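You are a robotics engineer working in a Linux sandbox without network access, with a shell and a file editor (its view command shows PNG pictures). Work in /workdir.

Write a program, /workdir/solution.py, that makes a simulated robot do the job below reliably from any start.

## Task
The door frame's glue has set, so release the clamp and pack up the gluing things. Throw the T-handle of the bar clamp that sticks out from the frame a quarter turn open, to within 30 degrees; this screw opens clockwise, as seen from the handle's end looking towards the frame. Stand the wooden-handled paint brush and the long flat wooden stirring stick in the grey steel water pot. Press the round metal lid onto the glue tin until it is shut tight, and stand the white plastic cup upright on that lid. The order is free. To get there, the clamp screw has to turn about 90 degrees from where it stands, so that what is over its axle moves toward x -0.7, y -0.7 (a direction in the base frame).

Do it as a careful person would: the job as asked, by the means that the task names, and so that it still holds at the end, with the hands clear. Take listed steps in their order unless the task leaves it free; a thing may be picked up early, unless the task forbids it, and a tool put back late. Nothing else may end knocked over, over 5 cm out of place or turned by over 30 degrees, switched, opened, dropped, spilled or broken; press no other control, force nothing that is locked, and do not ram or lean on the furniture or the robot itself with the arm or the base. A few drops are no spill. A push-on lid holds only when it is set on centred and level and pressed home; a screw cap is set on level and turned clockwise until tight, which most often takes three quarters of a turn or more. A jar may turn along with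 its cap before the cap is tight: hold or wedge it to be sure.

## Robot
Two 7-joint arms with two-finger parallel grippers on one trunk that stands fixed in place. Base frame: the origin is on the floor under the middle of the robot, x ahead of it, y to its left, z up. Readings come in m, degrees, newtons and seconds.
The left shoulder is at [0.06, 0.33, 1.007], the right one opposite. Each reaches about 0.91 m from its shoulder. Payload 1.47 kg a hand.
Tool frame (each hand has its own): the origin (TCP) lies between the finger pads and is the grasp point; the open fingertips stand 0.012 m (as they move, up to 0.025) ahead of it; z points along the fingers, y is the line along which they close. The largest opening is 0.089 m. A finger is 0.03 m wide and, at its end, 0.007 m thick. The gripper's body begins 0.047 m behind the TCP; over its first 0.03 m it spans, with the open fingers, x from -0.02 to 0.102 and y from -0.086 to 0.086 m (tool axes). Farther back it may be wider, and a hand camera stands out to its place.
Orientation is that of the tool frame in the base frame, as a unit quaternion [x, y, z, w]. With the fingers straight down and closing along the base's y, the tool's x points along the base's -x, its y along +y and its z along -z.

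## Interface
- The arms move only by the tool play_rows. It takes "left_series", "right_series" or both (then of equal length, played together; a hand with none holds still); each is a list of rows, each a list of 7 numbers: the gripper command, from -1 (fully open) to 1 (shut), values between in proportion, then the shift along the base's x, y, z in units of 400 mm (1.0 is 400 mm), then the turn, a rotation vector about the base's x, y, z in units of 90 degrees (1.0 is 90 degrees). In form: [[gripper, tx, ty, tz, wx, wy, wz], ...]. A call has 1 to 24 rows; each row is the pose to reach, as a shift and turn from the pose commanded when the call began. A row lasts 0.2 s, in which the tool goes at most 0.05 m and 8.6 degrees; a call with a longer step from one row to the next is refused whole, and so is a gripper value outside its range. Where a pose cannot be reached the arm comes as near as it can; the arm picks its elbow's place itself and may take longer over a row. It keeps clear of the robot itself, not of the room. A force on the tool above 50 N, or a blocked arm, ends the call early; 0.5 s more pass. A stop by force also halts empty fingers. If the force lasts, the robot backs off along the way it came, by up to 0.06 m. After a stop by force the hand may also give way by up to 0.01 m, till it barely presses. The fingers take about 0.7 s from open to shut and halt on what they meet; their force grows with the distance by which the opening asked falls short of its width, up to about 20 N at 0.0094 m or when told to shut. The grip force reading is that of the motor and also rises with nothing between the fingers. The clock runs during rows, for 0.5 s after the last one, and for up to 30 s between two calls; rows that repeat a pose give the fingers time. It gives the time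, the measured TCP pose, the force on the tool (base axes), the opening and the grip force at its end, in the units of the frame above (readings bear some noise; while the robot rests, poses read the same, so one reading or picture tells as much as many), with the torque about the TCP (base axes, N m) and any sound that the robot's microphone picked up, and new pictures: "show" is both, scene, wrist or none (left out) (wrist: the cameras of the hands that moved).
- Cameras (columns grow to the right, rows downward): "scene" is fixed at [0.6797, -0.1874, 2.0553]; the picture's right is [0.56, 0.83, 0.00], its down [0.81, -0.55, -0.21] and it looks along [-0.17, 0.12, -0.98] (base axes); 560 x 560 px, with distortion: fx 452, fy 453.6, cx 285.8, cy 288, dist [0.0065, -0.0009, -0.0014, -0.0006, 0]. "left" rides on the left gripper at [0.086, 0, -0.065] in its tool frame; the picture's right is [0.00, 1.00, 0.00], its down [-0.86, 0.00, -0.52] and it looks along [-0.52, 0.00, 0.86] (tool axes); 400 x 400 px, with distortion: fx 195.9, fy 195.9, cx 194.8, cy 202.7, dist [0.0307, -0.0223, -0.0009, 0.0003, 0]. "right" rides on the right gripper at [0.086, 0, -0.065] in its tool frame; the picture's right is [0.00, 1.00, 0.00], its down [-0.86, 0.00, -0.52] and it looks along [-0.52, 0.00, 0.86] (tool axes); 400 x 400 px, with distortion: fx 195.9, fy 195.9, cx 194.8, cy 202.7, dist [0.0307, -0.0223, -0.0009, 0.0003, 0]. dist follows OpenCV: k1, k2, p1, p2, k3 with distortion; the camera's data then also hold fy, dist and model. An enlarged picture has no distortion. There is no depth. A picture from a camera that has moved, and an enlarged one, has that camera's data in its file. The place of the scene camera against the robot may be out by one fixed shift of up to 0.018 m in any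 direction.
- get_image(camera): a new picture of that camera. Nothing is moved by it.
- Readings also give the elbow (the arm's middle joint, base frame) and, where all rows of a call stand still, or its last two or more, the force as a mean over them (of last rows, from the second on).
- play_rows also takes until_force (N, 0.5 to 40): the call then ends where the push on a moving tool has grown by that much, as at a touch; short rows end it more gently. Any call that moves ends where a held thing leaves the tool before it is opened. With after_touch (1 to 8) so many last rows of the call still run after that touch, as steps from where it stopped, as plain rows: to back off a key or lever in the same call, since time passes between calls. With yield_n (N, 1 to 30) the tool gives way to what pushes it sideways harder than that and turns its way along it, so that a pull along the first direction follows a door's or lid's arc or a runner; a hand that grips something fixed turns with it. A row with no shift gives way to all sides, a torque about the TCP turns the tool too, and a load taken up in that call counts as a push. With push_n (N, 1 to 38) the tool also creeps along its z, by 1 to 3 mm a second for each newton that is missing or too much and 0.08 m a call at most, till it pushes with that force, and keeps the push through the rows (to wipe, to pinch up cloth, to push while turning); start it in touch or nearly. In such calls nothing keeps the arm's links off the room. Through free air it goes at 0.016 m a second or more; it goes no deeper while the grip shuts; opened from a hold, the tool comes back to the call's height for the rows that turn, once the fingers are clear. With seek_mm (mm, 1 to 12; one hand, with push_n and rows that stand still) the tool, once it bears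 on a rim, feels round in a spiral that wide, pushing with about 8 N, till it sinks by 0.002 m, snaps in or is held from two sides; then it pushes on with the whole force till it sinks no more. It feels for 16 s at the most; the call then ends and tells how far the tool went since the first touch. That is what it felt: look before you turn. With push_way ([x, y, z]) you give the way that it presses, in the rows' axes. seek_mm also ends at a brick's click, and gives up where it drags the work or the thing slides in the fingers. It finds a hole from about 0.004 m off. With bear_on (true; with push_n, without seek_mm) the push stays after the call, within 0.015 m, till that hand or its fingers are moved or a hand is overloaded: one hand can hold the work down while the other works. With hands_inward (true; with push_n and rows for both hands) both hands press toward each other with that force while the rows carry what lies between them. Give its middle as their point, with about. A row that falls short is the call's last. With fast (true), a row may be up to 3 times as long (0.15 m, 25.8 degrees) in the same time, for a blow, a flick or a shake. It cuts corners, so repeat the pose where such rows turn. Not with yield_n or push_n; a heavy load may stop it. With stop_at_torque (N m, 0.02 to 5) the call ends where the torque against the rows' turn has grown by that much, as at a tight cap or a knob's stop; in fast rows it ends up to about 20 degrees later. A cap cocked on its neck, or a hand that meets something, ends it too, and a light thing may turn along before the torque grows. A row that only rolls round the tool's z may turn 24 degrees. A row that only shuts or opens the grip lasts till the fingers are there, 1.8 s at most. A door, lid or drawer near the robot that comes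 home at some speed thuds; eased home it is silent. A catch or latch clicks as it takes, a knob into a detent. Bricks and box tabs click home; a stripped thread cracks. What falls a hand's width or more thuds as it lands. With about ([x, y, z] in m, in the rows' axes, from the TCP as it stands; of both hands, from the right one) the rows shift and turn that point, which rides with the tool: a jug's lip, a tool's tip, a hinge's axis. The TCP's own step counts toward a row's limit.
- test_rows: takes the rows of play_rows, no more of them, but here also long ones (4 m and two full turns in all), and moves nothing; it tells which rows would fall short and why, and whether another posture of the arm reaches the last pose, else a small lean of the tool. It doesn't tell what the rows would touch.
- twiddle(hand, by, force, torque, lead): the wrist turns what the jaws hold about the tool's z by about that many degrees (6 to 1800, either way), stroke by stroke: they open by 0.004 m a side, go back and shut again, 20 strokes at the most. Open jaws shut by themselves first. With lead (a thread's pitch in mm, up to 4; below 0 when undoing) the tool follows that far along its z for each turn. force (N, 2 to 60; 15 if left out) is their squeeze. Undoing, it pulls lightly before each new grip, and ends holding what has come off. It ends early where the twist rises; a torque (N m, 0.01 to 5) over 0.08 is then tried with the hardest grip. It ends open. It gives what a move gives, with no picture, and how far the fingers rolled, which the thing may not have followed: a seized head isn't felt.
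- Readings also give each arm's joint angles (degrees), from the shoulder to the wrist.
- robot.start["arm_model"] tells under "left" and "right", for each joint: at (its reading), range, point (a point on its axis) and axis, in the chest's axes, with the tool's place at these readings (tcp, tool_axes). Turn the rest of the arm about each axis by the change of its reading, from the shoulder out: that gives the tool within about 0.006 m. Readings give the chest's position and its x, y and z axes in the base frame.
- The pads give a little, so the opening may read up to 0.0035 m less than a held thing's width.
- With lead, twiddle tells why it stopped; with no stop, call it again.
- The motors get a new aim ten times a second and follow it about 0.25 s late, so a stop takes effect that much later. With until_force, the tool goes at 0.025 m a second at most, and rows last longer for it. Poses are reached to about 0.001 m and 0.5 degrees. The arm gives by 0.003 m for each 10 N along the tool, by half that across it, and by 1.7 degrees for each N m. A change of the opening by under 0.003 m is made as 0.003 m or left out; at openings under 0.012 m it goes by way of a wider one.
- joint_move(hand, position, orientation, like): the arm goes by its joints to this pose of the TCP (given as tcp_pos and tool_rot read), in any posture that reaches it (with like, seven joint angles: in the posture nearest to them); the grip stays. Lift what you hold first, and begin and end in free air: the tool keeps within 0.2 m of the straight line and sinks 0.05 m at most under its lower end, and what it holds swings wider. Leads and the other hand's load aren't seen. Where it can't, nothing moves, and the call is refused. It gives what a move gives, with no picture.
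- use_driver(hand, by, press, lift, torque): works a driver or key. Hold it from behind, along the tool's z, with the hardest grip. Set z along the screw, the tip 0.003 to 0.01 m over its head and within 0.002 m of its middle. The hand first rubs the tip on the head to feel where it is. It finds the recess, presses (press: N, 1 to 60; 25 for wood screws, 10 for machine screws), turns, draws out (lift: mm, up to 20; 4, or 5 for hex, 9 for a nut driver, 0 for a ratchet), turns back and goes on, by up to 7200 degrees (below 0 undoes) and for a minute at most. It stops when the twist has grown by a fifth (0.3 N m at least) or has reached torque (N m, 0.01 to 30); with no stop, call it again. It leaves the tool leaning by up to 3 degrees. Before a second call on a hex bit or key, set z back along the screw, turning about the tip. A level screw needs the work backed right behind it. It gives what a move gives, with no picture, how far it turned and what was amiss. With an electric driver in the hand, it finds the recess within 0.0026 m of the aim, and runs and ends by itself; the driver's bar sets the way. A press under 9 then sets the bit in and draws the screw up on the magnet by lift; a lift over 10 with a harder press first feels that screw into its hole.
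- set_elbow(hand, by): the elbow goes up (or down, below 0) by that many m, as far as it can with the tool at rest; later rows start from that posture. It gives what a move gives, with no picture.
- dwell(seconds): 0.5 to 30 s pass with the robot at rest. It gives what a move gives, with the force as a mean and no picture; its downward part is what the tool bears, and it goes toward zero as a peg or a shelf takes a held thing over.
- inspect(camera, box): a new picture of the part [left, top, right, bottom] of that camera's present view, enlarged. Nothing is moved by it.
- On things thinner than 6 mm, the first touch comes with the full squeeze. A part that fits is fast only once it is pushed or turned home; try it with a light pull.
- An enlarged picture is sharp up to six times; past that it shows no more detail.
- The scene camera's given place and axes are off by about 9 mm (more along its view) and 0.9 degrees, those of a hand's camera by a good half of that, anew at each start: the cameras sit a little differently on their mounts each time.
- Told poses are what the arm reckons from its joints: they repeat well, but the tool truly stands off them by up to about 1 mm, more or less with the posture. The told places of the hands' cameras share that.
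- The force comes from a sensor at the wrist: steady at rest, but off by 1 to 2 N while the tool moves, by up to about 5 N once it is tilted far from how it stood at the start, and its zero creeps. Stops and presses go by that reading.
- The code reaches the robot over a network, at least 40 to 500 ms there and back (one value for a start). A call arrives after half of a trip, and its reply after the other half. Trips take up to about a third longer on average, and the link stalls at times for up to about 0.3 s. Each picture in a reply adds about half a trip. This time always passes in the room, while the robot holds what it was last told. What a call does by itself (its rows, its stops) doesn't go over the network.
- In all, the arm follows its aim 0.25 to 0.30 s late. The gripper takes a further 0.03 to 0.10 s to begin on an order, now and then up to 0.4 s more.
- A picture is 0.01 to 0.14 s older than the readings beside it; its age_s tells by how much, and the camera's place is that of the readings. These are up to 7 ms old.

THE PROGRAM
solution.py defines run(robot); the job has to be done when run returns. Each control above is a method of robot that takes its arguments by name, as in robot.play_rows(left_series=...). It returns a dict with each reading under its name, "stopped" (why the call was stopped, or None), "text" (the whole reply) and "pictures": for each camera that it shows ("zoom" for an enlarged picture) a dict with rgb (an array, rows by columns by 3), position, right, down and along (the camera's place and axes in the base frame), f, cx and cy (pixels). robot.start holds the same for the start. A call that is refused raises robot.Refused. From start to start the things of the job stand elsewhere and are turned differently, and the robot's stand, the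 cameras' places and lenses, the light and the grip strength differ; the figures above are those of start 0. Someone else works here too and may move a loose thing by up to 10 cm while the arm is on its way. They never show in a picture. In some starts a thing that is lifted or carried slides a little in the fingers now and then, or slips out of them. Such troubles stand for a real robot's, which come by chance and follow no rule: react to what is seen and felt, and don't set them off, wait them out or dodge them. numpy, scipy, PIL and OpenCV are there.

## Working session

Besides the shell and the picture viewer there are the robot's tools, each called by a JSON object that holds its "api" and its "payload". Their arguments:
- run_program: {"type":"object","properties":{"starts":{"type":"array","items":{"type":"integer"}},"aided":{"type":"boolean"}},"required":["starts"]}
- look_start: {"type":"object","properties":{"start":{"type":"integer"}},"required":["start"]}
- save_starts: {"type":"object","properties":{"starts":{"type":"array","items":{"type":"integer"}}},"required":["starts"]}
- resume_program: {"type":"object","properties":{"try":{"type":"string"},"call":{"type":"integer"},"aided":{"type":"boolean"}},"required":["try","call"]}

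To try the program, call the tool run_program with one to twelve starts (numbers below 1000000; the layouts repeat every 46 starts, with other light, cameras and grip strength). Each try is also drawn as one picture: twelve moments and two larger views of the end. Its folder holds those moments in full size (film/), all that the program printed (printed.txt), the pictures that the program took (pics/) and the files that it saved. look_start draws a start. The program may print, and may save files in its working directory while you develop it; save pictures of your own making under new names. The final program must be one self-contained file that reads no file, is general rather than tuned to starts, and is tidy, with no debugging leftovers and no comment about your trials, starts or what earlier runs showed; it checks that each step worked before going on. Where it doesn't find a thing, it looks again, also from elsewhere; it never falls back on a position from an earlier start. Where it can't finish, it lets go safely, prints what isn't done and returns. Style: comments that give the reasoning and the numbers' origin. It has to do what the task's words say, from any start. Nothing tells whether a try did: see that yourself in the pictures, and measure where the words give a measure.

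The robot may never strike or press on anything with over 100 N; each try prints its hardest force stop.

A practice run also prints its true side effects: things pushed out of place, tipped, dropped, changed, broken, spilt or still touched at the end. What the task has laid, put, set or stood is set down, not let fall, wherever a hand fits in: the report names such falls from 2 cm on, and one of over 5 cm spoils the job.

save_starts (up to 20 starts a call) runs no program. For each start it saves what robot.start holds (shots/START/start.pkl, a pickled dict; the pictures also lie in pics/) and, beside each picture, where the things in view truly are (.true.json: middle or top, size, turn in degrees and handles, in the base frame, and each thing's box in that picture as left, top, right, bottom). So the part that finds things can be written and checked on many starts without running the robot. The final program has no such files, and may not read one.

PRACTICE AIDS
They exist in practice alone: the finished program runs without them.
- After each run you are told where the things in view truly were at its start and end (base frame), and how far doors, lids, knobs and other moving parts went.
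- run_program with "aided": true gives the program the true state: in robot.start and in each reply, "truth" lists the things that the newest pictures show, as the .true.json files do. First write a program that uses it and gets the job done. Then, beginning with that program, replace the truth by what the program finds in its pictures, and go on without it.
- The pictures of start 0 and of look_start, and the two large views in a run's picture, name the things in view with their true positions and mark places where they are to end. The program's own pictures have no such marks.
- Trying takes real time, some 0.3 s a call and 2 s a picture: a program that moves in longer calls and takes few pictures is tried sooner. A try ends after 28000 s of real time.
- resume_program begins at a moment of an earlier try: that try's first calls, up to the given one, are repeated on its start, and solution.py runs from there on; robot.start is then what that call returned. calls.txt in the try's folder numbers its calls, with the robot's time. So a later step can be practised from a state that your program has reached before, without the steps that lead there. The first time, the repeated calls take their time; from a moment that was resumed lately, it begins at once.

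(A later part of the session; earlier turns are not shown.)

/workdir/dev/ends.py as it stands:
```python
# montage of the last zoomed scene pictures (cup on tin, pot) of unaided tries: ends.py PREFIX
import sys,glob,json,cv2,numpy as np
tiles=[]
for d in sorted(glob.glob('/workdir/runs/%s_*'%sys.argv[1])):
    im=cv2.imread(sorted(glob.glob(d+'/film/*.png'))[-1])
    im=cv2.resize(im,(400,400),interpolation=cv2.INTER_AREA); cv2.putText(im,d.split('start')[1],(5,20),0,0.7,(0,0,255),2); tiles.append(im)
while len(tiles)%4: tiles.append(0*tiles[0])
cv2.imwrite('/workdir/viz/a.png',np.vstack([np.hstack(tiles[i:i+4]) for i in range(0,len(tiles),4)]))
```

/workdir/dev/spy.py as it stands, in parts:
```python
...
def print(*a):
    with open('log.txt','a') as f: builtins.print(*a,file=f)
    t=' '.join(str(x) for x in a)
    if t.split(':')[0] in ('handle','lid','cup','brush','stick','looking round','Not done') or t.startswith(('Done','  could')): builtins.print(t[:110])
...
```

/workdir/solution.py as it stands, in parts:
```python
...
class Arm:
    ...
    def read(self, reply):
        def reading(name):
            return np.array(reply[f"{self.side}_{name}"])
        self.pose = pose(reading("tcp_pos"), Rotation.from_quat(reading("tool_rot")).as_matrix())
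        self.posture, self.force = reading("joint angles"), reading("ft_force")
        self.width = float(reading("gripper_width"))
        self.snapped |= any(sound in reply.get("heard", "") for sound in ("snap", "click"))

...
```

{"api": "run_program", "payload": {"starts": [1165,1166,1167,1168,1169,1170,1171,1172,1173,1174,1175,1176]}}

```text
start 1165: the program ran to its end; ended at 309 s after 280 calls; force stops 0; side effects: none; picture: runs/069_start1165/film.png
truly, at the start (base frame, m): clamp screw middle [0.353, 0.039, 0.824], turned to -0.0 degrees (shut -5400.0, open 1980.0); paint brush middle [0.486, -0.673, 0.808], turned 70.0 degrees; brush water pot middle [0.264, -0.588, 0.847], turned 8.0 degrees; glue tin middle [0.403, -0.475, 0.869], turned 50.0 degrees; stirring stick middle [0.742, -0.712, 0.804], turned -91.0 degrees; glue cup middle [0.639, -0.471, 0.838], turned -175.0 degrees; tin lid middle [0.523, -0.368, 0.847], turned 45.0 degrees; clamp jaw middle [0.537, -0.146, 0.784], slid to -0.0 (shut -0.06, open 0.022); tape measure middle [0.212, -0.679, 0.833], turned 85.0 degrees
truly, at the end (base frame, m): clamp screw middle [0.354, 0.038, 0.824], turned to 90.6 degrees (shut -5400.0, open 1980.0); paint brush middle [0.243, -0.591, 0.908], turned 8.0 degrees; brush water pot middle [0.264, -0.588, 0.847], turned 8.0 degrees; glue tin middle [0.403, -0.475, 0.869], turned 50.0 degrees; stirring stick middle [0.243, -0.587, 0.948], turned 1.0 degrees; glue cup middle [0.404, -0.474, 0.98], turned -175.0 degrees; tin lid middle [0.403, -0.475, 0.938], turned 5.0 degrees; tape measure middle [0.212, -0.679, 0.833], turned 85.0 degrees
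truly, parts that move: clamp screw turns from -5400 (shut) to 1980 (open) degrees: -0 at the start, -0 to 90.6 on the way, 90.6 at the end; clamp jaw slides from -60 (shut) to 22 (open) mm: -0 at the start, -0 to 1 on the way, 1 at the end

start 1166: the program ran to its end; ended at 411 s after 325 calls; force stops 0; side effects: none; picture: runs/069_start1166/film.png
truly, at the start (base frame, m): clamp screw middle [0.53, 0.286, 0.824], turned to -0.0 degrees (shut -5400.0, open 1980.0); paint brush middle [0.676, -0.581, 0.808], turned -88.0 degrees; brush water pot middle [0.463, -0.484, 0.847], turned 126.0 degrees; glue tin middle [0.631, -0.326, 0.869], turned -108.0 degrees; stirring stick middle [0.792, -0.34, 0.804], turned 135.0 degrees; glue cup middle [0.887, -0.339, 0.838], turned 126.0 degrees; tin lid middle [0.7, -0.12, 0.847], turned 45.0 degrees; tape measure middle [0.389, -0.431, 0.833], turned 85.0 degrees
truly, at the end (base frame, m): clamp screw middle [0.531, 0.286, 0.824], turned to 87.0 degrees (shut -5400.0, open 1980.0); paint brush middle [0.458, -0.505, 0.908], turned 75.0 degrees; brush water pot middle [0.463, -0.484, 0.847], turned 127.0 degrees; glue tin middle [0.632, -0.326, 0.869], turned -107.0 degrees; stirring stick middle [0.495, -0.509, 0.943], turned -58.0 degrees; glue cup middle [0.632, -0.327, 0.98], turned 126.0 degrees; tin lid middle [0.632, -0.326, 0.938], turned 46.0 degrees
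truly, parts that move: clamp screw turns from -5400 (shut) to 1980 (open) degrees: -0 at the start, -0 to 87 on the way, 87 at the end; clamp jaw slides from -60 (shut) to 22 (open) mm: -0 at the start, -0 to 1 on the way, 1 at the end

start 1167: the program ran to its end; ended at 410 s after 285 calls; force stops 0; side effects: none; picture: runs/069_start1167/film.png
truly, at the start (base frame, m): clamp screw middle [0.495, 0.322, 0.824], turned to -0.0 degrees (shut -5400.0, open 1980.0); paint brush middle [0.573, -0.361, 0.808], turned 135.0 degrees; brush water pot middle [0.507, -0.412, 0.847], turned -141.0 degrees; glue tin middle [0.542, -0.163, 0.869], turned 155.0 degrees; stirring stick middle [0.809, -0.488, 0.804], turned 170.0 degrees; glue cup middle [0.887, -0.315, 0.838], turned 127.0 degrees; tin lid middle [0.665, -0.085, 0.847], turned 45.0 degrees; tape measure middle [0.354, -0.396, 0.833], turned 85.0 degrees
truly, at the end (base frame, m): clamp screw middle [0.496, 0.321, 0.824], turned to 90.8 degrees (shut -5400.0, open 1980.0); paint brush middle [0.511, -0.391, 0.909], turned -100.0 degrees; brush water pot middle [0.508, -0.41, 0.847], turned -141.0 degrees; glue tin middle [0.541, -0.162, 0.869], turned 155.0 degrees; stirring stick middle [0.471, -0.392, 0.944], turned 133.0 degrees; glue cup middle [0.542, -0.162, 0.98], turned 127.0 degrees; tin lid middle [0.541, -0.162, 0.938], turned 48.0 degrees
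truly, parts that move: clamp screw turns from -5400 (shut) to 1980 (open) degrees: -0 at the start, -0 to 90.8 on the way, 90.8 at the end; clamp jaw slides from -60 (shut) to 22 (open) mm: -0 at the start, -0 to 1 on the way, 1 at the end

start 1168: the program ran to its end; ended at 373 s after 313 calls; force stops 0; side effects: none; picture: runs/069_start1168/film.png
truly, at the start (base frame, m): clamp screw middle [0.628, -0.122, 0.824], turned to -0.0 degrees (shut -5400.0, open 1980.0); paint brush middle [0.093, -0.714, 0.808], turned -55.0 degrees; brush water pot middle [0.149, -0.484, 0.847], turned 107.0 degrees; glue tin middle [0.28, -0.53, 0.869], turned 0.0 degrees; stirring stick middle [0.302, -0.945, 0.804], turned 171.0 degrees; glue cup middle [0.452, -0.814, 0.838], turned -22.0 degrees; tin lid middle [0.46, -0.53, 0.847], turned 0.0 degrees
truly, at the end (base frame, m): clamp screw middle [0.628, -0.123, 0.824], turned to 92.0 degrees (shut -5400.0, open 1980.0); paint brush middle [0.153, -0.463, 0.908], turned -100.0 degrees; brush water pot middle [0.149, -0.484, 0.847], turned 106.0 degrees; glue tin middle [0.28, -0.53, 0.869], turned 0.0 degrees; stirring stick middle [0.115, -0.463, 0.943], turned 129.0 degrees; glue cup middle [0.279, -0.53, 0.98], turned -22.0 degrees; tin lid middle [0.28, -0.53, 0.938], turned -18.0 degrees; tape measure middle [0.02, -0.53, 0.833], turned 40.0 degrees; red pencil middle [-0.033, -0.737, 0.803], turned 70.0 degrees; cotton rag middle [-0.198, -0.588, 0.801], its own corners [[-0.297, -0.723, 0.801], [-0.063, -0.679, 0.801], [-0.103, -0.461, 0.801], [-0.336, -0.505, 0.801]], 100% lying open
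truly, parts that move: clamp screw turns from -5400 (shut) to 1980 (open) degrees: -0 at the start, -0 to 92 on the way, 92 at the end; clamp jaw slides from -60 (shut) to 22 (open) mm: -0 at the start, -0 to 1 on the way, 1 at the end
handle: the clamp's handle cannot be made out

start 1169: the program ran to its end; ended at 460 s after 279 calls; force stops 0; side effects: none; picture: runs/069_start1169/film.png
truly, at the start (base frame, m): clamp screw middle [0.495, 0.322, 0.824], turned to -0.0 degrees (shut -5400.0, open 1980.0); paint brush middle [0.682, -0.556, 0.808], turned -152.0 degrees; brush water pot middle [0.514, -0.472, 0.847], turned 157.0 degrees; glue tin middle [0.455, -0.221, 0.869], turned 117.0 degrees; stirring stick middle [0.774, -0.333, 0.804], turned 121.0 degrees; glue cup middle [0.909, -0.299, 0.838], turned -174.0 degrees; tin lid middle [0.665, -0.085, 0.847], turned 45.0 degrees; tape measure middle [0.354, -0.396, 0.833], turned 85.0 degrees
truly, at the end (base frame, m): clamp screw middle [0.496, 0.321, 0.824], turned to 89.2 degrees (shut -5400.0, open 1980.0); paint brush middle [0.503, -0.488, 0.91], turned 55.0 degrees; brush water pot middle [0.514, -0.472, 0.847], turned 157.0 degrees; glue tin middle [0.455, -0.222, 0.869], turned 117.0 degrees; stirring stick middle [0.542, -0.503, 0.943], turned -62.0 degrees; glue cup middle [0.455, -0.221, 0.98], turned -174.0 degrees; tin lid middle [0.455, -0.222, 0.938], turned 43.0 degrees
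truly, parts that move: clamp screw turns from -5400 (shut) to 1980 (open) degrees: -0 at the start, -0 to 89.2 on the way, 89.2 at the end; clamp jaw slides from -60 (shut) to 22 (open) mm: -0 at the start, -0 to 1 on the way, 1 at the end

start 1170: the program ran to its end; ended at 379 s after 319 calls; force stops 0; side effects: none; picture: runs/069_start1170/film.png
truly, at the start (base frame, m): clamp screw middle [0.495, 0.322, 0.824], turned to -0.0 degrees (shut -5400.0, open 1980.0); paint brush middle [0.625, -0.414, 0.808], turned 172.0 degrees; brush water pot middle [0.407, -0.303, 0.847], turned -6.0 degrees; glue tin middle [0.544, -0.189, 0.869], turned -137.0 degrees; stirring stick middle [0.757, -0.304, 0.804], turned 135.0 degrees; glue cup middle [0.848, -0.28, 0.838], turned -2.0 degrees; tin lid middle [0.665, -0.085, 0.847], turned 45.0 degrees; tape measure middle [0.354, -0.396, 0.833], turned 85.0 degrees
truly, at the end (base frame, m): clamp screw middle [0.496, 0.321, 0.824], turned to 89.7 degrees (shut -5400.0, open 1980.0); paint brush middle [0.409, -0.325, 0.908], turned 97.0 degrees; brush water pot middle [0.407, -0.304, 0.847], turned -6.0 degrees; glue tin middle [0.544, -0.189, 0.869], turned -137.0 degrees; stirring stick middle [0.446, -0.315, 0.944], turned -35.0 degrees; glue cup middle [0.545, -0.19, 0.98], turned -2.0 degrees; tin lid middle [0.544, -0.189, 0.938], turned 47.0 degrees
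truly, parts that move: clamp screw turns from -5400 (shut) to 1980 (open) degrees: -0 at the start, -0 to 89.7 on the way, 89.7 at the end; clamp jaw slides from -60 (shut) to 22 (open) mm: -0 at the start, -0 to 1 on the way, 1 at the end

start 1171: the program ran to its end; ended at 603 s after 395 calls; force stops 0; side effects: none; picture: runs/069_start1171/film.png
truly, at the start (base frame, m): clamp screw middle [0.495, 0.322, 0.824], turned to -0.0 degrees (shut -5400.0, open 1980.0); paint brush middle [0.6, -0.424, 0.808], turned -126.0 degrees; brush water pot middle [0.442, -0.275, 0.847], turned 48.0 degrees; glue tin middle [0.577, -0.221, 0.869], turned -131.0 degrees; stirring stick middle [0.798, -0.377, 0.804], turned -149.0 degrees; glue cup middle [0.749, -0.207, 0.838], turned 84.0 degrees; tin lid middle [0.665, -0.085, 0.847], turned 45.0 degrees; tape measure middle [0.354, -0.396, 0.833], turned 85.0 degrees
truly, at the end (base frame, m): clamp screw middle [0.496, 0.321, 0.824], turned to 89.1 degrees (shut -5400.0, open 1980.0); paint brush middle [0.431, -0.259, 0.91], turned -56.0 degrees; brush water pot middle [0.442, -0.275, 0.847], turned 48.0 degrees; glue tin middle [0.577, -0.221, 0.869], turned -131.0 degrees; stirring stick middle [0.47, -0.243, 0.942], turned 62.0 degrees; glue cup middle [0.578, -0.223, 0.98], turned 87.0 degrees; tin lid middle [0.577, -0.221, 0.938], turned 46.0 degrees
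truly, parts that move: clamp screw turns from -5400 (shut) to 1980 (open) degrees: -0 at the start, -0 to 89.1 on the way, 89.1 at the end; clamp jaw slides from -60 (shut) to 22 (open) mm: -0 at the start, -0 to 1 on the way, 1 at the end
stick: right arm: stopped in row 5 (right hand): the held thing left the tool; the commanded pose is now the measured one
stick: the stick stood on its edge and had to be turned over
stick: right arm: stopped in row 6 (right hand): the held thing left the tool; the commanded pose is now the measured one
stick: right arm: stopped in row 8 (right hand): the held thing left the tool; the commanded pose is now the measured one

start 1172: the program ran to its end; ended at 381 s after 318 calls; force stops 0; side effects: none; picture: runs/069_start1172/film.png
truly, at the start (base frame, m): clamp screw middle [0.53, 0.286, 0.824], turned to -0.0 degrees (shut -5400.0, open 1980.0); paint brush middle [0.763, -0.449, 0.808], turned 145.0 degrees; brush water pot middle [0.535, -0.501, 0.847], turned 44.0 degrees; glue tin middle [0.501, -0.296, 0.869], turned 166.0 degrees; stirring stick middle [0.764, -0.298, 0.804], turned -41.0 degrees; glue cup middle [0.897, -0.304, 0.838], turned -117.0 degrees; tin lid middle [0.7, -0.12, 0.847], turned 45.0 degrees; tape measure middle [0.389, -0.431, 0.833], turned 85.0 degrees
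truly, at the end (base frame, m): clamp screw middle [0.531, 0.286, 0.824], turned to 88.9 degrees (shut -5400.0, open 1980.0); paint brush middle [0.551, -0.486, 0.908], turned -137.0 degrees; brush water pot middle [0.536, -0.501, 0.847], turned 44.0 degrees; glue tin middle [0.501, -0.296, 0.869], turned 166.0 degrees; stirring stick middle [0.553, -0.489, 0.948], turned -139.0 degrees; glue cup middle [0.502, -0.297, 0.98], turned -147.0 degrees; tin lid middle [0.501, -0.296, 0.938], turned 46.0 degrees
truly, parts that move: clamp screw turns from -5400 (shut) to 1980 (open) degrees: -0 at the start, -0 to 88.9 on the way, 88.9 at the end; clamp jaw slides from -60 (shut) to 22 (open) mm: -0 at the start, -0 to 1 on the way, 1 at the end

start 1173: the program ran to its end; ended at 321 s after 279 calls; force stops 0; side effects: none; picture: runs/069_start1173/film.png
truly, at the start (base frame, m): clamp screw middle [0.53, 0.286, 0.824], turned to -0.0 degrees (shut -5400.0, open 1980.0); paint brush middle [0.592, -0.488, 0.808], turned 140.0 degrees; brush water pot middle [0.467, -0.354, 0.847], turned 45.0 degrees; glue tin middle [0.544, -0.253, 0.869], turned 23.0 degrees; stirring stick middle [0.812, -0.55, 0.804], turned 123.0 degrees; glue cup middle [0.87, -0.281, 0.838], turned 152.0 degrees; tin lid middle [0.7, -0.12, 0.847], turned 45.0 degrees; tape measure middle [0.389, -0.431, 0.833], turned 85.0 degrees
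truly, at the end (base frame, m): clamp screw middle [0.531, 0.286, 0.824], turned to 87.8 degrees (shut -5400.0, open 1980.0); paint brush middle [0.464, -0.333, 0.908], turned -83.0 degrees; brush water pot middle [0.467, -0.354, 0.847], turned 45.0 degrees; glue tin middle [0.544, -0.252, 0.869], turned 23.0 degrees; stirring stick middle [0.428, -0.342, 0.943], turned 144.0 degrees; glue cup middle [0.545, -0.252, 0.98], turned 151.0 degrees; tin lid middle [0.544, -0.252, 0.938], turned 49.0 degrees
truly, parts that move: clamp screw turns from -5400 (shut) to 1980 (open) degrees: -0 at the start, -0 to 87.8 on the way, 87.8 at the end; clamp jaw slides from -60 (shut) to 22 (open) mm: -0 at the start, -0 to 1 on the way, 1 at the end

start 1174: the program ran to its end; ended at 408 s after 338 calls; force stops 0; side effects: none; picture: runs/069_start1174/film.png
truly, at the start (base frame, m): clamp screw middle [0.46, 0.286, 0.824], turned to -0.0 degrees (shut -5400.0, open 1980.0); paint brush middle [0.537, -0.396, 0.808], turned 135.0 degrees; brush water pot middle [0.472, -0.504, 0.847], turned 173.0 degrees; glue tin middle [0.502, -0.248, 0.869], turned 45.0 degrees; stirring stick middle [0.733, -0.343, 0.804], turned 152.0 degrees; glue cup middle [0.843, -0.293, 0.838], turned -135.0 degrees; tin lid middle [0.629, -0.12, 0.847], turned 45.0 degrees; tape measure middle [0.318, -0.431, 0.833], turned 85.0 degrees
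truly, at the end (base frame, m): clamp screw middle [0.46, 0.286, 0.824], turned to 89.9 degrees (shut -5400.0, open 1980.0); paint brush middle [0.464, -0.524, 0.908], turned 70.0 degrees; brush water pot middle [0.471, -0.504, 0.847], turned 174.0 degrees; glue tin middle [0.503, -0.248, 0.869], turned 45.0 degrees; stirring stick middle [0.429, -0.505, 0.941], turned 18.0 degrees; glue cup middle [0.503, -0.249, 0.98], turned -135.0 degrees; tin lid middle [0.503, -0.248, 0.938], turned 49.0 degrees; cotton rag middle [0.204, -0.627, 0.801], its own corners [[0.231, -0.792, 0.801], [0.364, -0.595, 0.801], [0.182, -0.469, 0.801], [0.049, -0.666, 0.801]], 100% lying open
truly, parts that move: clamp screw turns from -5400 (shut) to 1980 (open) degrees: -0 at the start, -0 to 89.9 on the way, 89.9 at the end; clamp jaw slides from -60 (shut) to 22 (open) mm: -0 at the start, -0 to 1 on the way, 1 at the end

start 1175: the program ran to its end; ended at 429 s after 274 calls; force stops 0; side effects: none; picture: runs/069_start1175/film.png
truly, at the start (base frame, m): clamp screw middle [0.577, -0.172, 0.824], turned to -0.0 degrees (shut -5400.0, open 1980.0); paint brush middle [0.059, -0.739, 0.808], turned 57.0 degrees; brush water pot middle [0.067, -0.54, 0.847], turned -13.0 degrees; glue tin middle [0.257, -0.633, 0.869], turned 8.0 degrees; stirring stick middle [0.263, -0.915, 0.804], turned 65.0 degrees; glue cup middle [0.412, -0.854, 0.838], turned 1.0 degrees; tin lid middle [0.41, -0.58, 0.847], turned 0.0 degrees; clamp jaw middle [0.576, -0.433, 0.784], slid to -0.0 (shut -0.06, open 0.022)
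truly, at the end (base frame, m): clamp screw middle [0.577, -0.173, 0.824], turned to 90.4 degrees (shut -5400.0, open 1980.0); paint brush middle [0.064, -0.52, 0.909], turned -82.0 degrees; brush water pot middle [0.067, -0.54, 0.847], turned -13.0 degrees; glue tin middle [0.257, -0.633, 0.869], turned 8.0 degrees; stirring stick middle [0.03, -0.529, 0.944], turned 141.0 degrees; glue cup middle [0.257, -0.634, 0.98], turned 1.0 degrees; tin lid middle [0.257, -0.633, 0.938], turned -19.0 degrees; tape measure middle [-0.03, -0.58, 0.833], turned 40.0 degrees; red pencil middle [-0.083, -0.787, 0.803], turned 70.0 degrees; cotton rag middle [-0.248, -0.638, 0.801], its own corners [[-0.347, -0.773, 0.801], [-0.113, -0.729, 0.801], [-0.153, -0.511, 0.801], [-0.386, -0.555, 0.801]], 100% lying open
truly, parts that move: clamp screw turns from -5400 (shut) to 1980 (open) degrees: -0 at the start, -0 to 90.4 on the way, 90.4 at the end; clamp jaw slides from -60 (shut) to 22 (open) mm: -0 at the start, -0 to 1 on the way, 1 at the end

start 1176: the program ran to its end; ended at 395 s after 283 calls; force stops 0; side effects: none; picture: runs/069_start1176/film.png
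truly, at the start (base frame, m): clamp screw middle [0.495, 0.322, 0.824], turned to -0.0 degrees (shut -5400.0, open 1980.0); paint brush middle [0.539, -0.533, 0.808], turned -34.0 degrees; brush water pot middle [0.397, -0.285, 0.847], turned -60.0 degrees; glue tin middle [0.545, -0.158, 0.869], turned -125.0 degrees; stirring stick middle [0.827, -0.455, 0.804], turned -177.0 degrees; glue cup middle [0.769, -0.241, 0.838], turned -106.0 degrees; tin lid middle [0.665, -0.085, 0.847], turned 45.0 degrees; tape measure middle [0.354, -0.396, 0.833], turned 85.0 degrees
truly, at the end (base frame, m): clamp screw middle [0.496, 0.321, 0.824], turned to 88.8 degrees (shut -5400.0, open 1980.0); paint brush middle [0.379, -0.273, 0.908], turned -35.0 degrees; brush water pot middle [0.397, -0.285, 0.847], turned -60.0 degrees; glue tin middle [0.545, -0.157, 0.869], turned -125.0 degrees; stirring stick middle [0.383, -0.27, 0.949], turned 136.0 degrees; glue cup middle [0.546, -0.157, 0.98], turned -106.0 degrees; tin lid middle [0.545, -0.157, 0.938], turned 41.0 degrees
truly, parts that move: clamp screw turns from -5400 (shut) to 1980 (open) degrees: -0 at the start, -0 to 88.8 on the way, 88.8 at the end; clamp jaw slides from -60 (shut) to 22 (open) mm: -0 at the start, -0 to 1 on the way, 1 at the end
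```

```bash
cd /workdir; cmp solution.py solution_v13.py && echo same
```

```text
same
```

{"api": "run_program", "payload": {"starts": [1177,1178,1179,1180,1181,1182,1183,1184,1185,1186]}}

```text
start 1177: the program ran to its end; ended at 323 s after 268 calls; force stops 0; side effects: none; picture: runs/070_start1177/film.png
truly, at the start (base frame, m): clamp screw middle [0.53, 0.286, 0.824], turned to -0.0 degrees (shut -5400.0, open 1980.0); paint brush middle [0.663, -0.453, 0.808], turned 151.0 degrees; brush water pot middle [0.489, -0.343, 0.847], turned 28.0 degrees; glue tin middle [0.573, -0.248, 0.869], turned 45.0 degrees; stirring stick middle [0.823, -0.388, 0.804], turned -42.0 degrees; glue cup middle [0.831, -0.238, 0.838], turned -1.0 degrees; tin lid middle [0.7, -0.12, 0.847], turned 45.0 degrees; tape measure middle [0.389, -0.431, 0.833], turned 85.0 degrees
truly, at the end (base frame, m): clamp screw middle [0.531, 0.286, 0.824], turned to 87.2 degrees (shut -5400.0, open 1980.0); paint brush middle [0.486, -0.332, 0.914], turned 105.0 degrees; brush water pot middle [0.489, -0.343, 0.847], turned 27.0 degrees; glue tin middle [0.573, -0.247, 0.869], turned 45.0 degrees; stirring stick middle [0.489, -0.348, 0.955], turned -78.0 degrees; glue cup middle [0.572, -0.247, 0.98], turned 0.0 degrees; tin lid middle [0.573, -0.247, 0.938], turned 40.0 degrees
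truly, parts that move: clamp screw turns from -5400 (shut) to 1980 (open) degrees: -0 at the start, -0 to 87.2 on the way, 87.2 at the end; clamp jaw slides from -60 (shut) to 22 (open) mm: -0 at the start, -0 to 1 on the way, 1 at the end

start 1178: the program ran to its end; ended at 369 s after 286 calls; force stops 0; side effects: none; picture: runs/070_start1178/film.png
truly, at the start (base frame, m): clamp screw middle [0.495, 0.322, 0.824], turned to -0.0 degrees (shut -5400.0, open 1980.0); paint brush middle [0.548, -0.421, 0.808], turned 63.0 degrees; brush water pot middle [0.46, -0.311, 0.847], turned -114.0 degrees; glue tin middle [0.575, -0.192, 0.869], turned -60.0 degrees; stirring stick middle [0.831, -0.483, 0.804], turned -99.0 degrees; glue cup middle [0.815, -0.19, 0.838], turned 65.0 degrees; tin lid middle [0.665, -0.085, 0.847], turned 45.0 degrees; tape measure middle [0.354, -0.396, 0.833], turned 85.0 degrees
truly, at the end (base frame, m): clamp screw middle [0.496, 0.321, 0.824], turned to 90.6 degrees (shut -5400.0, open 1980.0); paint brush middle [0.462, -0.291, 0.909], turned -97.0 degrees; brush water pot middle [0.46, -0.311, 0.847], turned -113.0 degrees; glue tin middle [0.575, -0.192, 0.869], turned -60.0 degrees; stirring stick middle [0.428, -0.29, 0.944], turned 123.0 degrees; glue cup middle [0.575, -0.192, 0.98], turned 69.0 degrees; tin lid middle [0.575, -0.192, 0.938], turned 41.0 degrees
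truly, parts that move: clamp screw turns from -5400 (shut) to 1980 (open) degrees: -0 at the start, -0 to 90.6 on the way, 90.6 at the end; clamp jaw slides from -60 (shut) to 22 (open) mm: -0 at the start, -0 to 1 on the way, 1 at the end

start 1179: the program ran to its end; ended at 353 s after 289 calls; force stops 0; side effects: none; picture: runs/070_start1179/film.png
truly, at the start (base frame, m): clamp screw middle [0.495, 0.322, 0.824], turned to -0.0 degrees (shut -5400.0, open 1980.0); paint brush middle [0.654, -0.48, 0.808], turned -160.0 degrees; brush water pot middle [0.544, -0.412, 0.847], turned 53.0 degrees; glue tin middle [0.546, -0.17, 0.869], turned 153.0 degrees; stirring stick middle [0.757, -0.304, 0.804], turned 135.0 degrees; glue cup middle [0.897, -0.301, 0.838], turned 159.0 degrees; tin lid middle [0.665, -0.085, 0.847], turned 45.0 degrees; tape measure middle [0.354, -0.396, 0.833], turned 85.0 degrees
truly, at the end (base frame, m): clamp screw middle [0.496, 0.321, 0.824], turned to 89.1 degrees (shut -5400.0, open 1980.0); paint brush middle [0.549, -0.39, 0.908], turned -101.0 degrees; brush water pot middle [0.545, -0.411, 0.847], turned 53.0 degrees; glue tin middle [0.546, -0.17, 0.869], turned 153.0 degrees; stirring stick middle [0.512, -0.388, 0.943], turned 125.0 degrees; glue cup middle [0.546, -0.17, 0.98], turned 159.0 degrees; tin lid middle [0.546, -0.17, 0.938], turned 36.0 degrees
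truly, parts that move: clamp screw turns from -5400 (shut) to 1980 (open) degrees: -0 at the start, -0 to 89.1 on the way, 89.1 at the end; clamp jaw slides from -60 (shut) to 22 (open) mm: -0 at the start, -0 to 1 on the way, 1 at the end

start 1180: the program ran to its end; ended at 449 s after 287 calls; force stops 0; side effects: none; picture: runs/070_start1180/film.png
truly, at the start (base frame, m): clamp screw middle [0.46, 0.286, 0.824], turned to -0.0 degrees (shut -5400.0, open 1980.0); paint brush middle [0.482, -0.362, 0.808], turned 43.0 degrees; brush water pot middle [0.528, -0.5, 0.847], turned -38.0 degrees; glue tin middle [0.482, -0.175, 0.869], turned 33.0 degrees; stirring stick middle [0.777, -0.449, 0.804], turned 157.0 degrees; glue cup middle [0.735, -0.191, 0.838], turned -159.0 degrees; tin lid middle [0.629, -0.12, 0.847], turned 45.0 degrees; clamp jaw middle [0.643, 0.101, 0.784], slid to -0.0 (shut -0.06, open 0.022); tape measure middle [0.318, -0.431, 0.833], turned 85.0 degrees
truly, at the end (base frame, m): clamp screw middle [0.46, 0.286, 0.824], turned to 93.1 degrees (shut -5400.0, open 1980.0); paint brush middle [0.538, -0.519, 0.908], turned 117.0 degrees; brush water pot middle [0.528, -0.5, 0.847], turned -38.0 degrees; glue tin middle [0.482, -0.175, 0.869], turned 33.0 degrees; stirring stick middle [0.568, -0.498, 0.943], turned -18.0 degrees; glue cup middle [0.482, -0.174, 0.98], turned -160.0 degrees; tin lid middle [0.482, -0.175, 0.938], turned 41.0 degrees; cotton rag middle [0.204, -0.627, 0.801], its own corners [[0.231, -0.792, 0.801], [0.364, -0.595, 0.801], [0.182, -0.469, 0.801], [0.049, -0.666, 0.801]], 100% lying open
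truly, parts that move: clamp screw turns from -5400 (shut) to 1980 (open) degrees: -0 at the start, -0 to 93.1 on the way, 93.1 at the end; clamp jaw slides from -60 (shut) to 22 (open) mm: -0 at the start, -0 to 1 on the way, 1 at the end

start 1181: the program ran to its end; ended at 386 s after 298 calls; force stops 0; side effects: none; picture: runs/070_start1181/film.png
truly, at the start (base frame, m): clamp screw middle [0.495, 0.322, 0.824], turned to -0.0 degrees (shut -5400.0, open 1980.0); paint brush middle [0.641, -0.311, 0.808], turned 76.0 degrees; brush water pot middle [0.452, -0.366, 0.847], turned 130.0 degrees; glue tin middle [0.543, -0.164, 0.869], turned 125.0 degrees; stirring stick middle [0.821, -0.483, 0.804], turned 94.0 degrees; glue cup middle [0.843, -0.212, 0.838], turned -140.0 degrees; tin lid middle [0.665, -0.085, 0.847], turned 45.0 degrees; tape measure middle [0.354, -0.396, 0.833], turned 85.0 degrees
truly, at the end (base frame, m): clamp screw middle [0.496, 0.321, 0.824], turned to 89.6 degrees (shut -5400.0, open 1980.0); paint brush middle [0.447, -0.346, 0.908], turned -75.0 degrees; brush water pot middle [0.453, -0.366, 0.847], turned 130.0 degrees; glue tin middle [0.543, -0.164, 0.869], turned 125.0 degrees; stirring stick middle [0.413, -0.361, 0.943], turned 150.0 degrees; glue cup middle [0.544, -0.164, 0.98], turned -139.0 degrees; tin lid middle [0.543, -0.164, 0.938], turned 38.0 degrees
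truly, parts that move: clamp screw turns from -5400 (shut) to 1980 (open) degrees: -0 at the start, -0 to 89.6 on the way, 89.6 at the end; clamp jaw slides from -60 (shut) to 22 (open) mm: -0 at the start, -0 to 1 on the way, 1 at the end

start 1182: the program ran to its end; ended at 361 s after 309 calls; force stops 0; side effects: none; picture: runs/070_start1182/film.png
truly, at the start (base frame, m): clamp screw middle [0.495, 0.322, 0.824], turned to -0.0 degrees (shut -5400.0, open 1980.0); paint brush middle [0.503, -0.173, 0.808], turned -2.0 degrees; brush water pot middle [0.514, -0.418, 0.847], turned -96.0 degrees; glue tin middle [0.65, -0.284, 0.869], turned -121.0 degrees; stirring stick middle [0.813, -0.444, 0.804], turned -69.0 degrees; glue cup middle [0.812, -0.193, 0.838], turned 78.0 degrees; tin lid middle [0.665, -0.085, 0.847], turned 45.0 degrees; tape measure middle [0.354, -0.396, 0.833], turned 85.0 degrees
truly, at the end (base frame, m): clamp screw middle [0.496, 0.321, 0.824], turned to 90.9 degrees (shut -5400.0, open 1980.0); paint brush middle [0.532, -0.406, 0.908], turned -146.0 degrees; brush water pot middle [0.514, -0.418, 0.847], turned -95.0 degrees; glue tin middle [0.65, -0.283, 0.869], turned -121.0 degrees; stirring stick middle [0.532, -0.407, 0.948], turned -146.0 degrees; glue cup middle [0.65, -0.282, 0.98], turned 77.0 degrees; tin lid middle [0.65, -0.283, 0.938], turned 40.0 degrees
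truly, parts that move: clamp screw turns from -5400 (shut) to 1980 (open) degrees: -0 at the start, -0 to 90.9 on the way, 90.9 at the end; clamp jaw slides from -60 (shut) to 22 (open) mm: -0 at the start, -0 to 1 on the way, 1 at the end

start 1183: the program ran to its end; ended at 410 s after 303 calls; force stops 0; side effects: none; picture: runs/070_start1183/film.png
truly, at the start (base frame, m): clamp screw middle [0.495, 0.322, 0.824], turned to -0.0 degrees (shut -5400.0, open 1980.0); paint brush middle [0.658, -0.401, 0.808], turned -73.0 degrees; brush water pot middle [0.498, -0.46, 0.847], turned 178.0 degrees; glue tin middle [0.478, -0.173, 0.869], turned 146.0 degrees; stirring stick middle [0.735, -0.287, 0.804], turned 125.0 degrees; glue cup middle [0.87, -0.284, 0.838], turned -42.0 degrees; tin lid middle [0.665, -0.085, 0.847], turned 45.0 degrees; tape measure middle [0.354, -0.396, 0.833], turned 85.0 degrees
truly, at the end (base frame, m): clamp screw middle [0.496, 0.321, 0.824], turned to 90.9 degrees (shut -5400.0, open 1980.0); paint brush middle [0.512, -0.479, 0.908], turned 124.0 degrees; brush water pot middle [0.5, -0.462, 0.847], turned 175.0 degrees; glue tin middle [0.478, -0.172, 0.869], turned 146.0 degrees; stirring stick middle [0.54, -0.455, 0.943], turned -10.0 degrees; glue cup middle [0.479, -0.171, 0.98], turned -42.0 degrees; tin lid middle [0.478, -0.172, 0.938], turned 46.0 degrees
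truly, parts that move: clamp screw turns from -5400 (shut) to 1980 (open) degrees: -0 at the start, -0 to 90.9 on the way, 90.9 at the end; clamp jaw slides from -60 (shut) to 22 (open) mm: -0 at the start, -0 to 1 on the way, 1 at the end

start 1184: the program ran to its end; ended at 391 s after 306 calls; force stops 0; side effects: none; picture: runs/070_start1184/film.png
truly, at the start (base frame, m): clamp screw middle [0.577, -0.172, 0.824], turned to -0.0 degrees (shut -5400.0, open 1980.0); paint brush middle [0.15, -0.71, 0.808], turned 90.0 degrees; brush water pot middle [0.067, -0.778, 0.847], turned 80.0 degrees; glue tin middle [0.279, -0.587, 0.869], turned 5.0 degrees; stirring stick middle [0.278, -0.929, 0.804], turned 34.0 degrees; glue cup middle [0.437, -0.722, 0.838], turned 38.0 degrees; tin lid middle [0.41, -0.58, 0.847], turned 0.0 degrees
truly, at the end (base frame, m): clamp screw middle [0.577, -0.173, 0.824], turned to 90.5 degrees (shut -5400.0, open 1980.0); paint brush middle [0.046, -0.779, 0.908], turned 2.0 degrees; brush water pot middle [0.067, -0.778, 0.847], turned 80.0 degrees; glue tin middle [0.279, -0.587, 0.869], turned 5.0 degrees; stirring stick middle [0.052, -0.816, 0.943], turned -131.0 degrees; glue cup middle [0.28, -0.588, 0.98], turned 38.0 degrees; tin lid middle [0.279, -0.587, 0.938], turned -19.0 degrees; tape measure middle [-0.03, -0.58, 0.833], turned 40.0 degrees; red pencil middle [-0.083, -0.787, 0.803], turned 70.0 degrees; cotton rag middle [-0.248, -0.638, 0.801], its own corners [[-0.347, -0.773, 0.801], [-0.113, -0.729, 0.801], [-0.153, -0.511, 0.801], [-0.386, -0.555, 0.801]], 100% lying open
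truly, parts that move: clamp screw turns from -5400 (shut) to 1980 (open) degrees: -0 at the start, -0 to 90.5 on the way, 90.5 at the end; clamp jaw slides from -60 (shut) to 22 (open) mm: -0 at the start, -0 to 1 on the way, 1 at the end

start 1185: the program ran to its end; ended at 388 s after 275 calls; force stops 0; side effects: none; picture: runs/070_start1185/film.png
truly, at the start (base frame, m): clamp screw middle [0.46, 0.286, 0.824], turned to -0.0 degrees (shut -5400.0, open 1980.0); paint brush middle [0.597, -0.43, 0.808], turned 84.0 degrees; brush water pot middle [0.367, -0.31, 0.847], turned -106.0 degrees; glue tin middle [0.504, -0.213, 0.869], turned 50.0 degrees; stirring stick middle [0.721, -0.34, 0.804], turned 135.0 degrees; glue cup middle [0.821, -0.305, 0.838], turned 135.0 degrees; tin lid middle [0.629, -0.12, 0.847], turned 45.0 degrees; tape measure middle [0.318, -0.431, 0.833], turned 85.0 degrees
truly, at the end (base frame, m): clamp screw middle [0.46, 0.286, 0.824], turned to 88.2 degrees (shut -5400.0, open 1980.0); paint brush middle [0.354, -0.291, 0.908], turned -56.0 degrees; brush water pot middle [0.366, -0.309, 0.847], turned -107.0 degrees; glue tin middle [0.505, -0.212, 0.869], turned 50.0 degrees; stirring stick middle [0.348, -0.298, 0.948], turned 134.0 degrees; glue cup middle [0.506, -0.213, 0.98], turned 135.0 degrees; tin lid middle [0.505, -0.212, 0.938], turned 38.0 degrees; cotton rag middle [0.204, -0.627, 0.801], its own corners [[0.231, -0.792, 0.801], [0.364, -0.595, 0.801], [0.182, -0.469, 0.801], [0.049, -0.666, 0.801]], 100% lying open
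truly, parts that move: clamp screw turns from -5400 (shut) to 1980 (open) degrees: -0 at the start, -0 to 88.2 on the way, 88.2 at the end; clamp jaw slides from -60 (shut) to 22 (open) mm: -0 at the start, -0 to 1 on the way, 1 at the end

start 1186: the program ran to its end; ended at 360 s after 306 calls; force stops 0; side effects: none; picture: runs/070_start1186/film.png
truly, at the start (base frame, m): clamp screw middle [0.495, 0.322, 0.824], turned to -0.0 degrees (shut -5400.0, open 1980.0); paint brush middle [0.626, -0.296, 0.808], turned 25.0 degrees; brush water pot middle [0.513, -0.505, 0.847], turned -29.0 degrees; glue tin middle [0.486, -0.166, 0.869], turned -32.0 degrees; stirring stick middle [0.831, -0.366, 0.804], turned 92.0 degrees; glue cup middle [0.774, -0.154, 0.838], turned 63.0 degrees; tin lid middle [0.665, -0.085, 0.847], turned 45.0 degrees; tape measure middle [0.354, -0.396, 0.833], turned 85.0 degrees
truly, at the end (base frame, m): clamp screw middle [0.496, 0.321, 0.824], turned to 88.5 degrees (shut -5400.0, open 1980.0); paint brush middle [0.526, -0.524, 0.908], turned 124.0 degrees; brush water pot middle [0.514, -0.506, 0.847], turned -29.0 degrees; glue tin middle [0.486, -0.166, 0.869], turned -32.0 degrees; stirring stick middle [0.53, -0.518, 0.949], turned -50.0 degrees; glue cup middle [0.487, -0.167, 0.98], turned 64.0 degrees; tin lid middle [0.486, -0.166, 0.938], turned 42.0 degrees
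truly, parts that move: clamp screw turns from -5400 (shut) to 1980 (open) degrees: -0 at the start, -0 to 88.5 on the way, 88.5 at the end; clamp jaw slides from -60 (shut) to 22 (open) mm: -0 at the start, -0 to 1 on the way, 1 at the end
```

```bash
cd /workdir; python3 dev/ends.py 070; cp viz/a.png viz/ends070.png; cmp solution.py solution_v13.py && echo same; cat runs/06[789]*/printed.txt runs/070*/printed.txt | cut -c1-200 | sed 's/in row [0-9]*//' | sort | uniq -c; grep -n -i -E "truth|open\(|pickle|/workdir|debug|todo|start [0-9]|tries? [0-9]|trial|earlier run|print\(" solution.py; python3 - <<'E'
import ast,re
src=open('/workdir/solution.py').read(); t=ast.parse(src)
names=[n.name for n in ast.walk(t) if isinstance(n,(ast.FunctionDef,ast.ClassDef))]+[x.id for n in t.body if isinstance(n,ast.Assign) for tg in n.targets for x in ast.walk(tg) if isinstance(x,ast.Name)]
print('unused:',[n for n in set(names) if len(re.findall(r'\b'+n+r'\b',src))<2], len(src.splitlines()))
E
```

```text
same
      1 brush: right arm: stopped  (right hand): the held thing left the tool; the commanded pose is now the measured one
      1 brush: the stick does not stay in one place
      1 handle: the clamp's handle cannot be made out
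      6 stick: right arm: stopped  (right hand): the held thing left the tool; the commanded pose is now the measured one
      2 stick: the stick stood on its edge and had to be turned over
2128:            print(f"  could not put it back: {trouble}")
2150:            print(f"{name}: {trouble}")
2155:            print(f"{name}: while drawing back: {trouble}")
2187:            print(f"Not done: {step}.")
2189:            print(f"Done, but not seen to hold at the end: {step}.")
unused: [] 2189
```

View /workdir/runs/070_start1177/film.png

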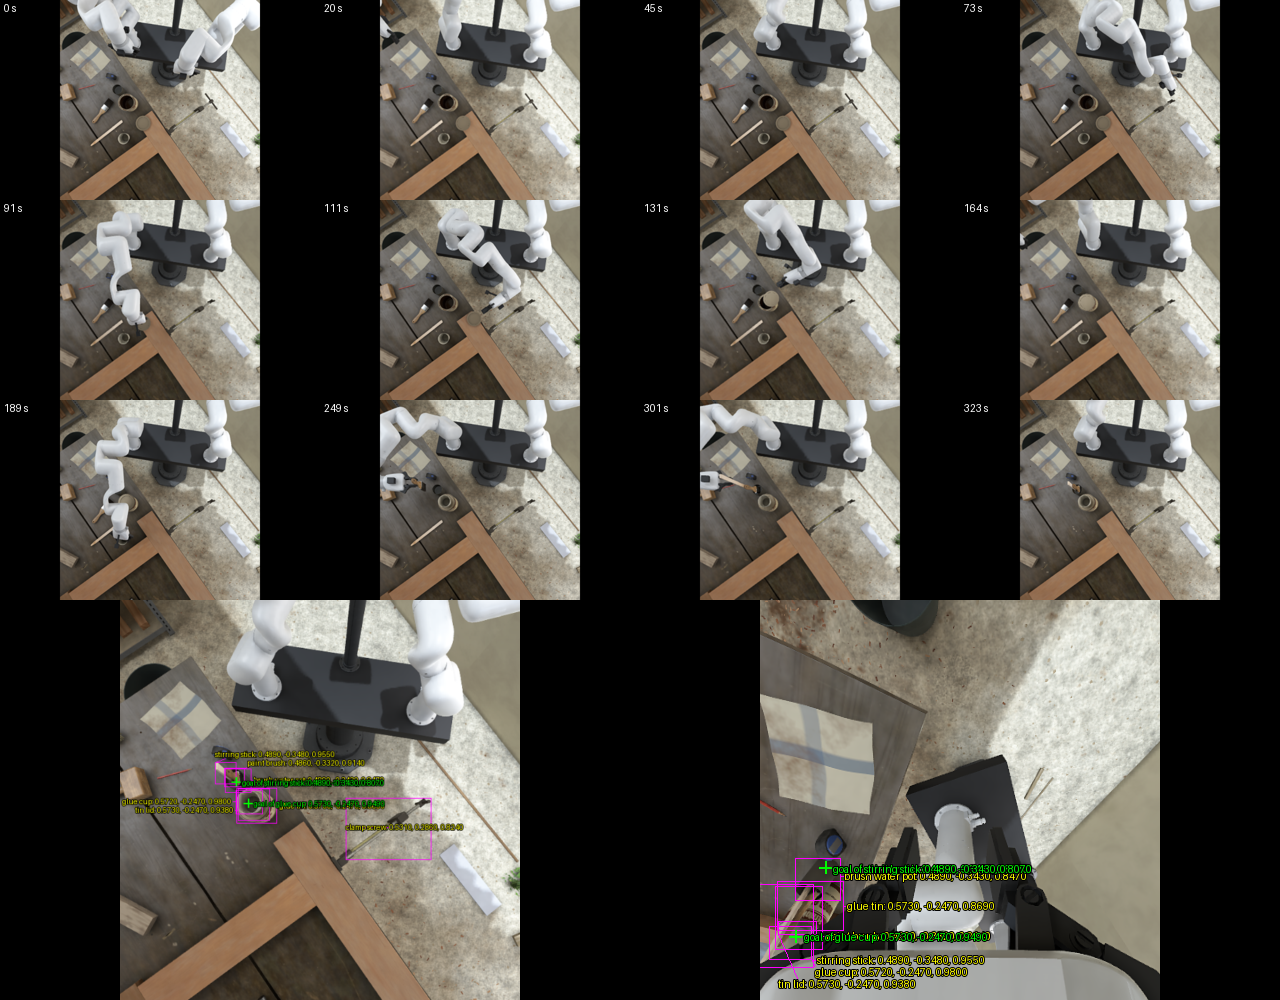

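View /workdir/viz/ends070.png

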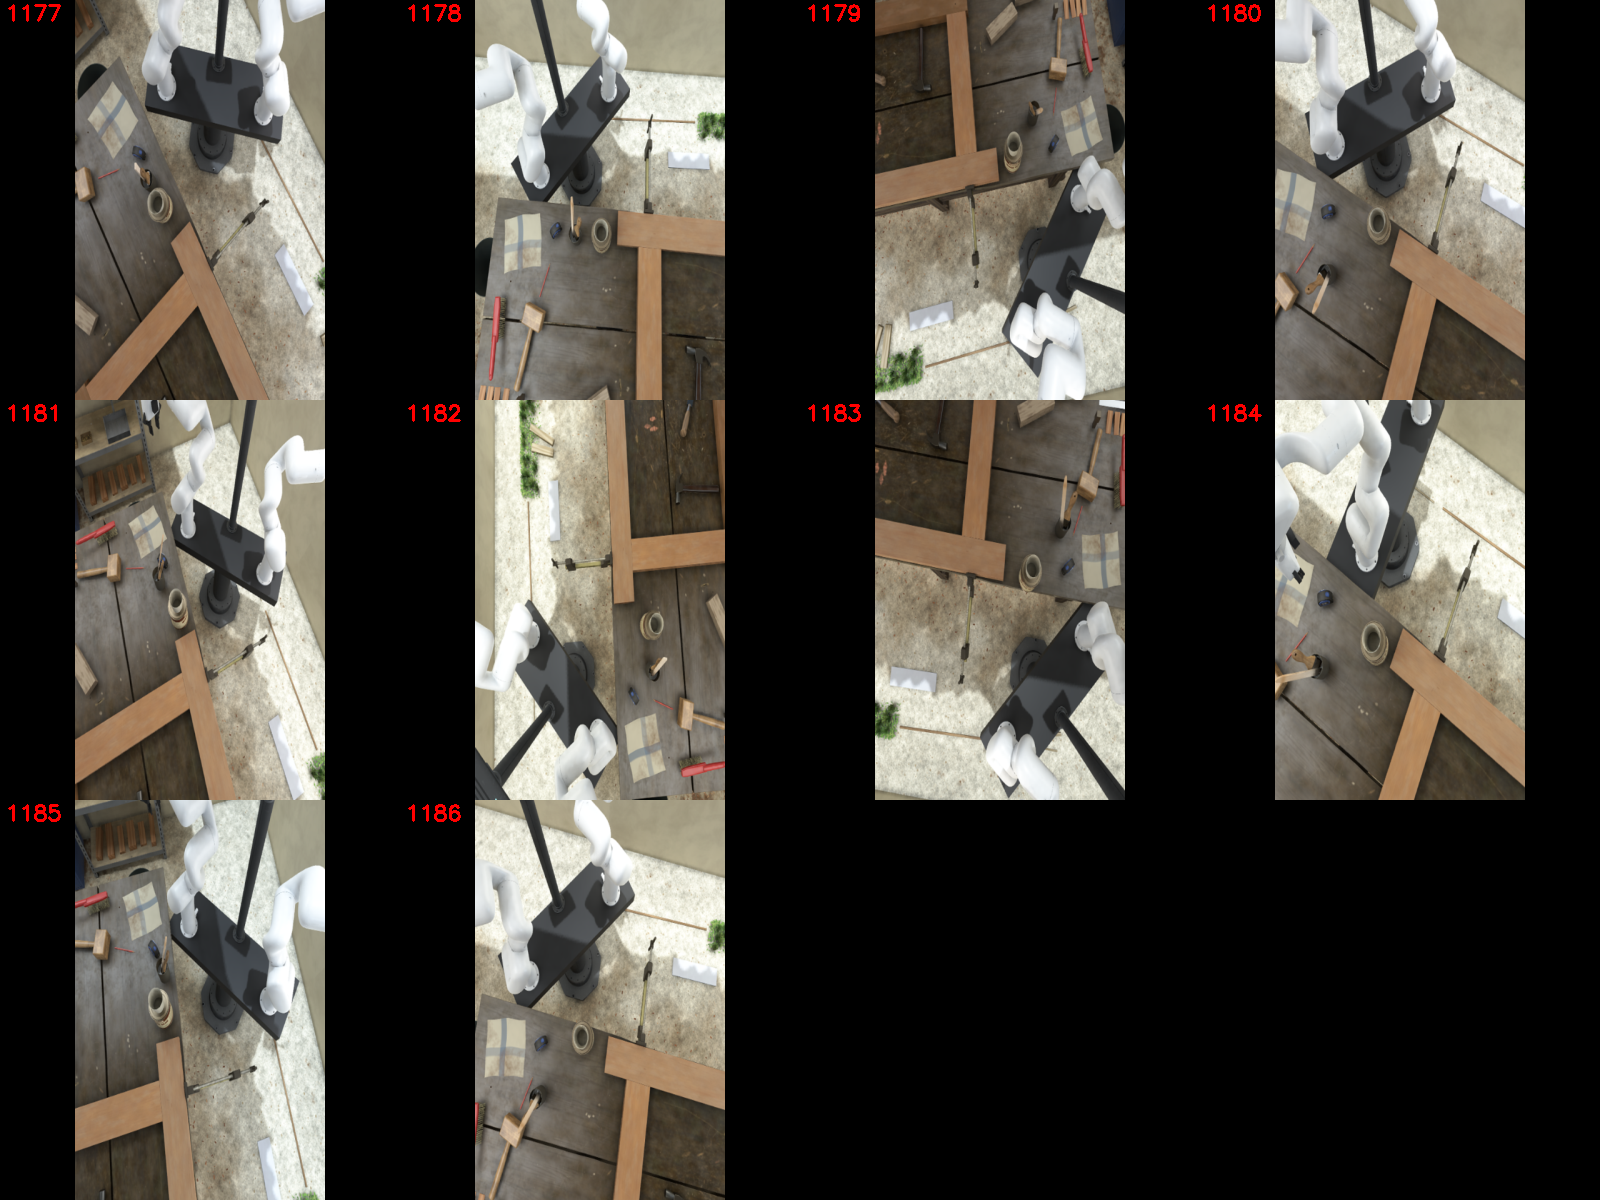

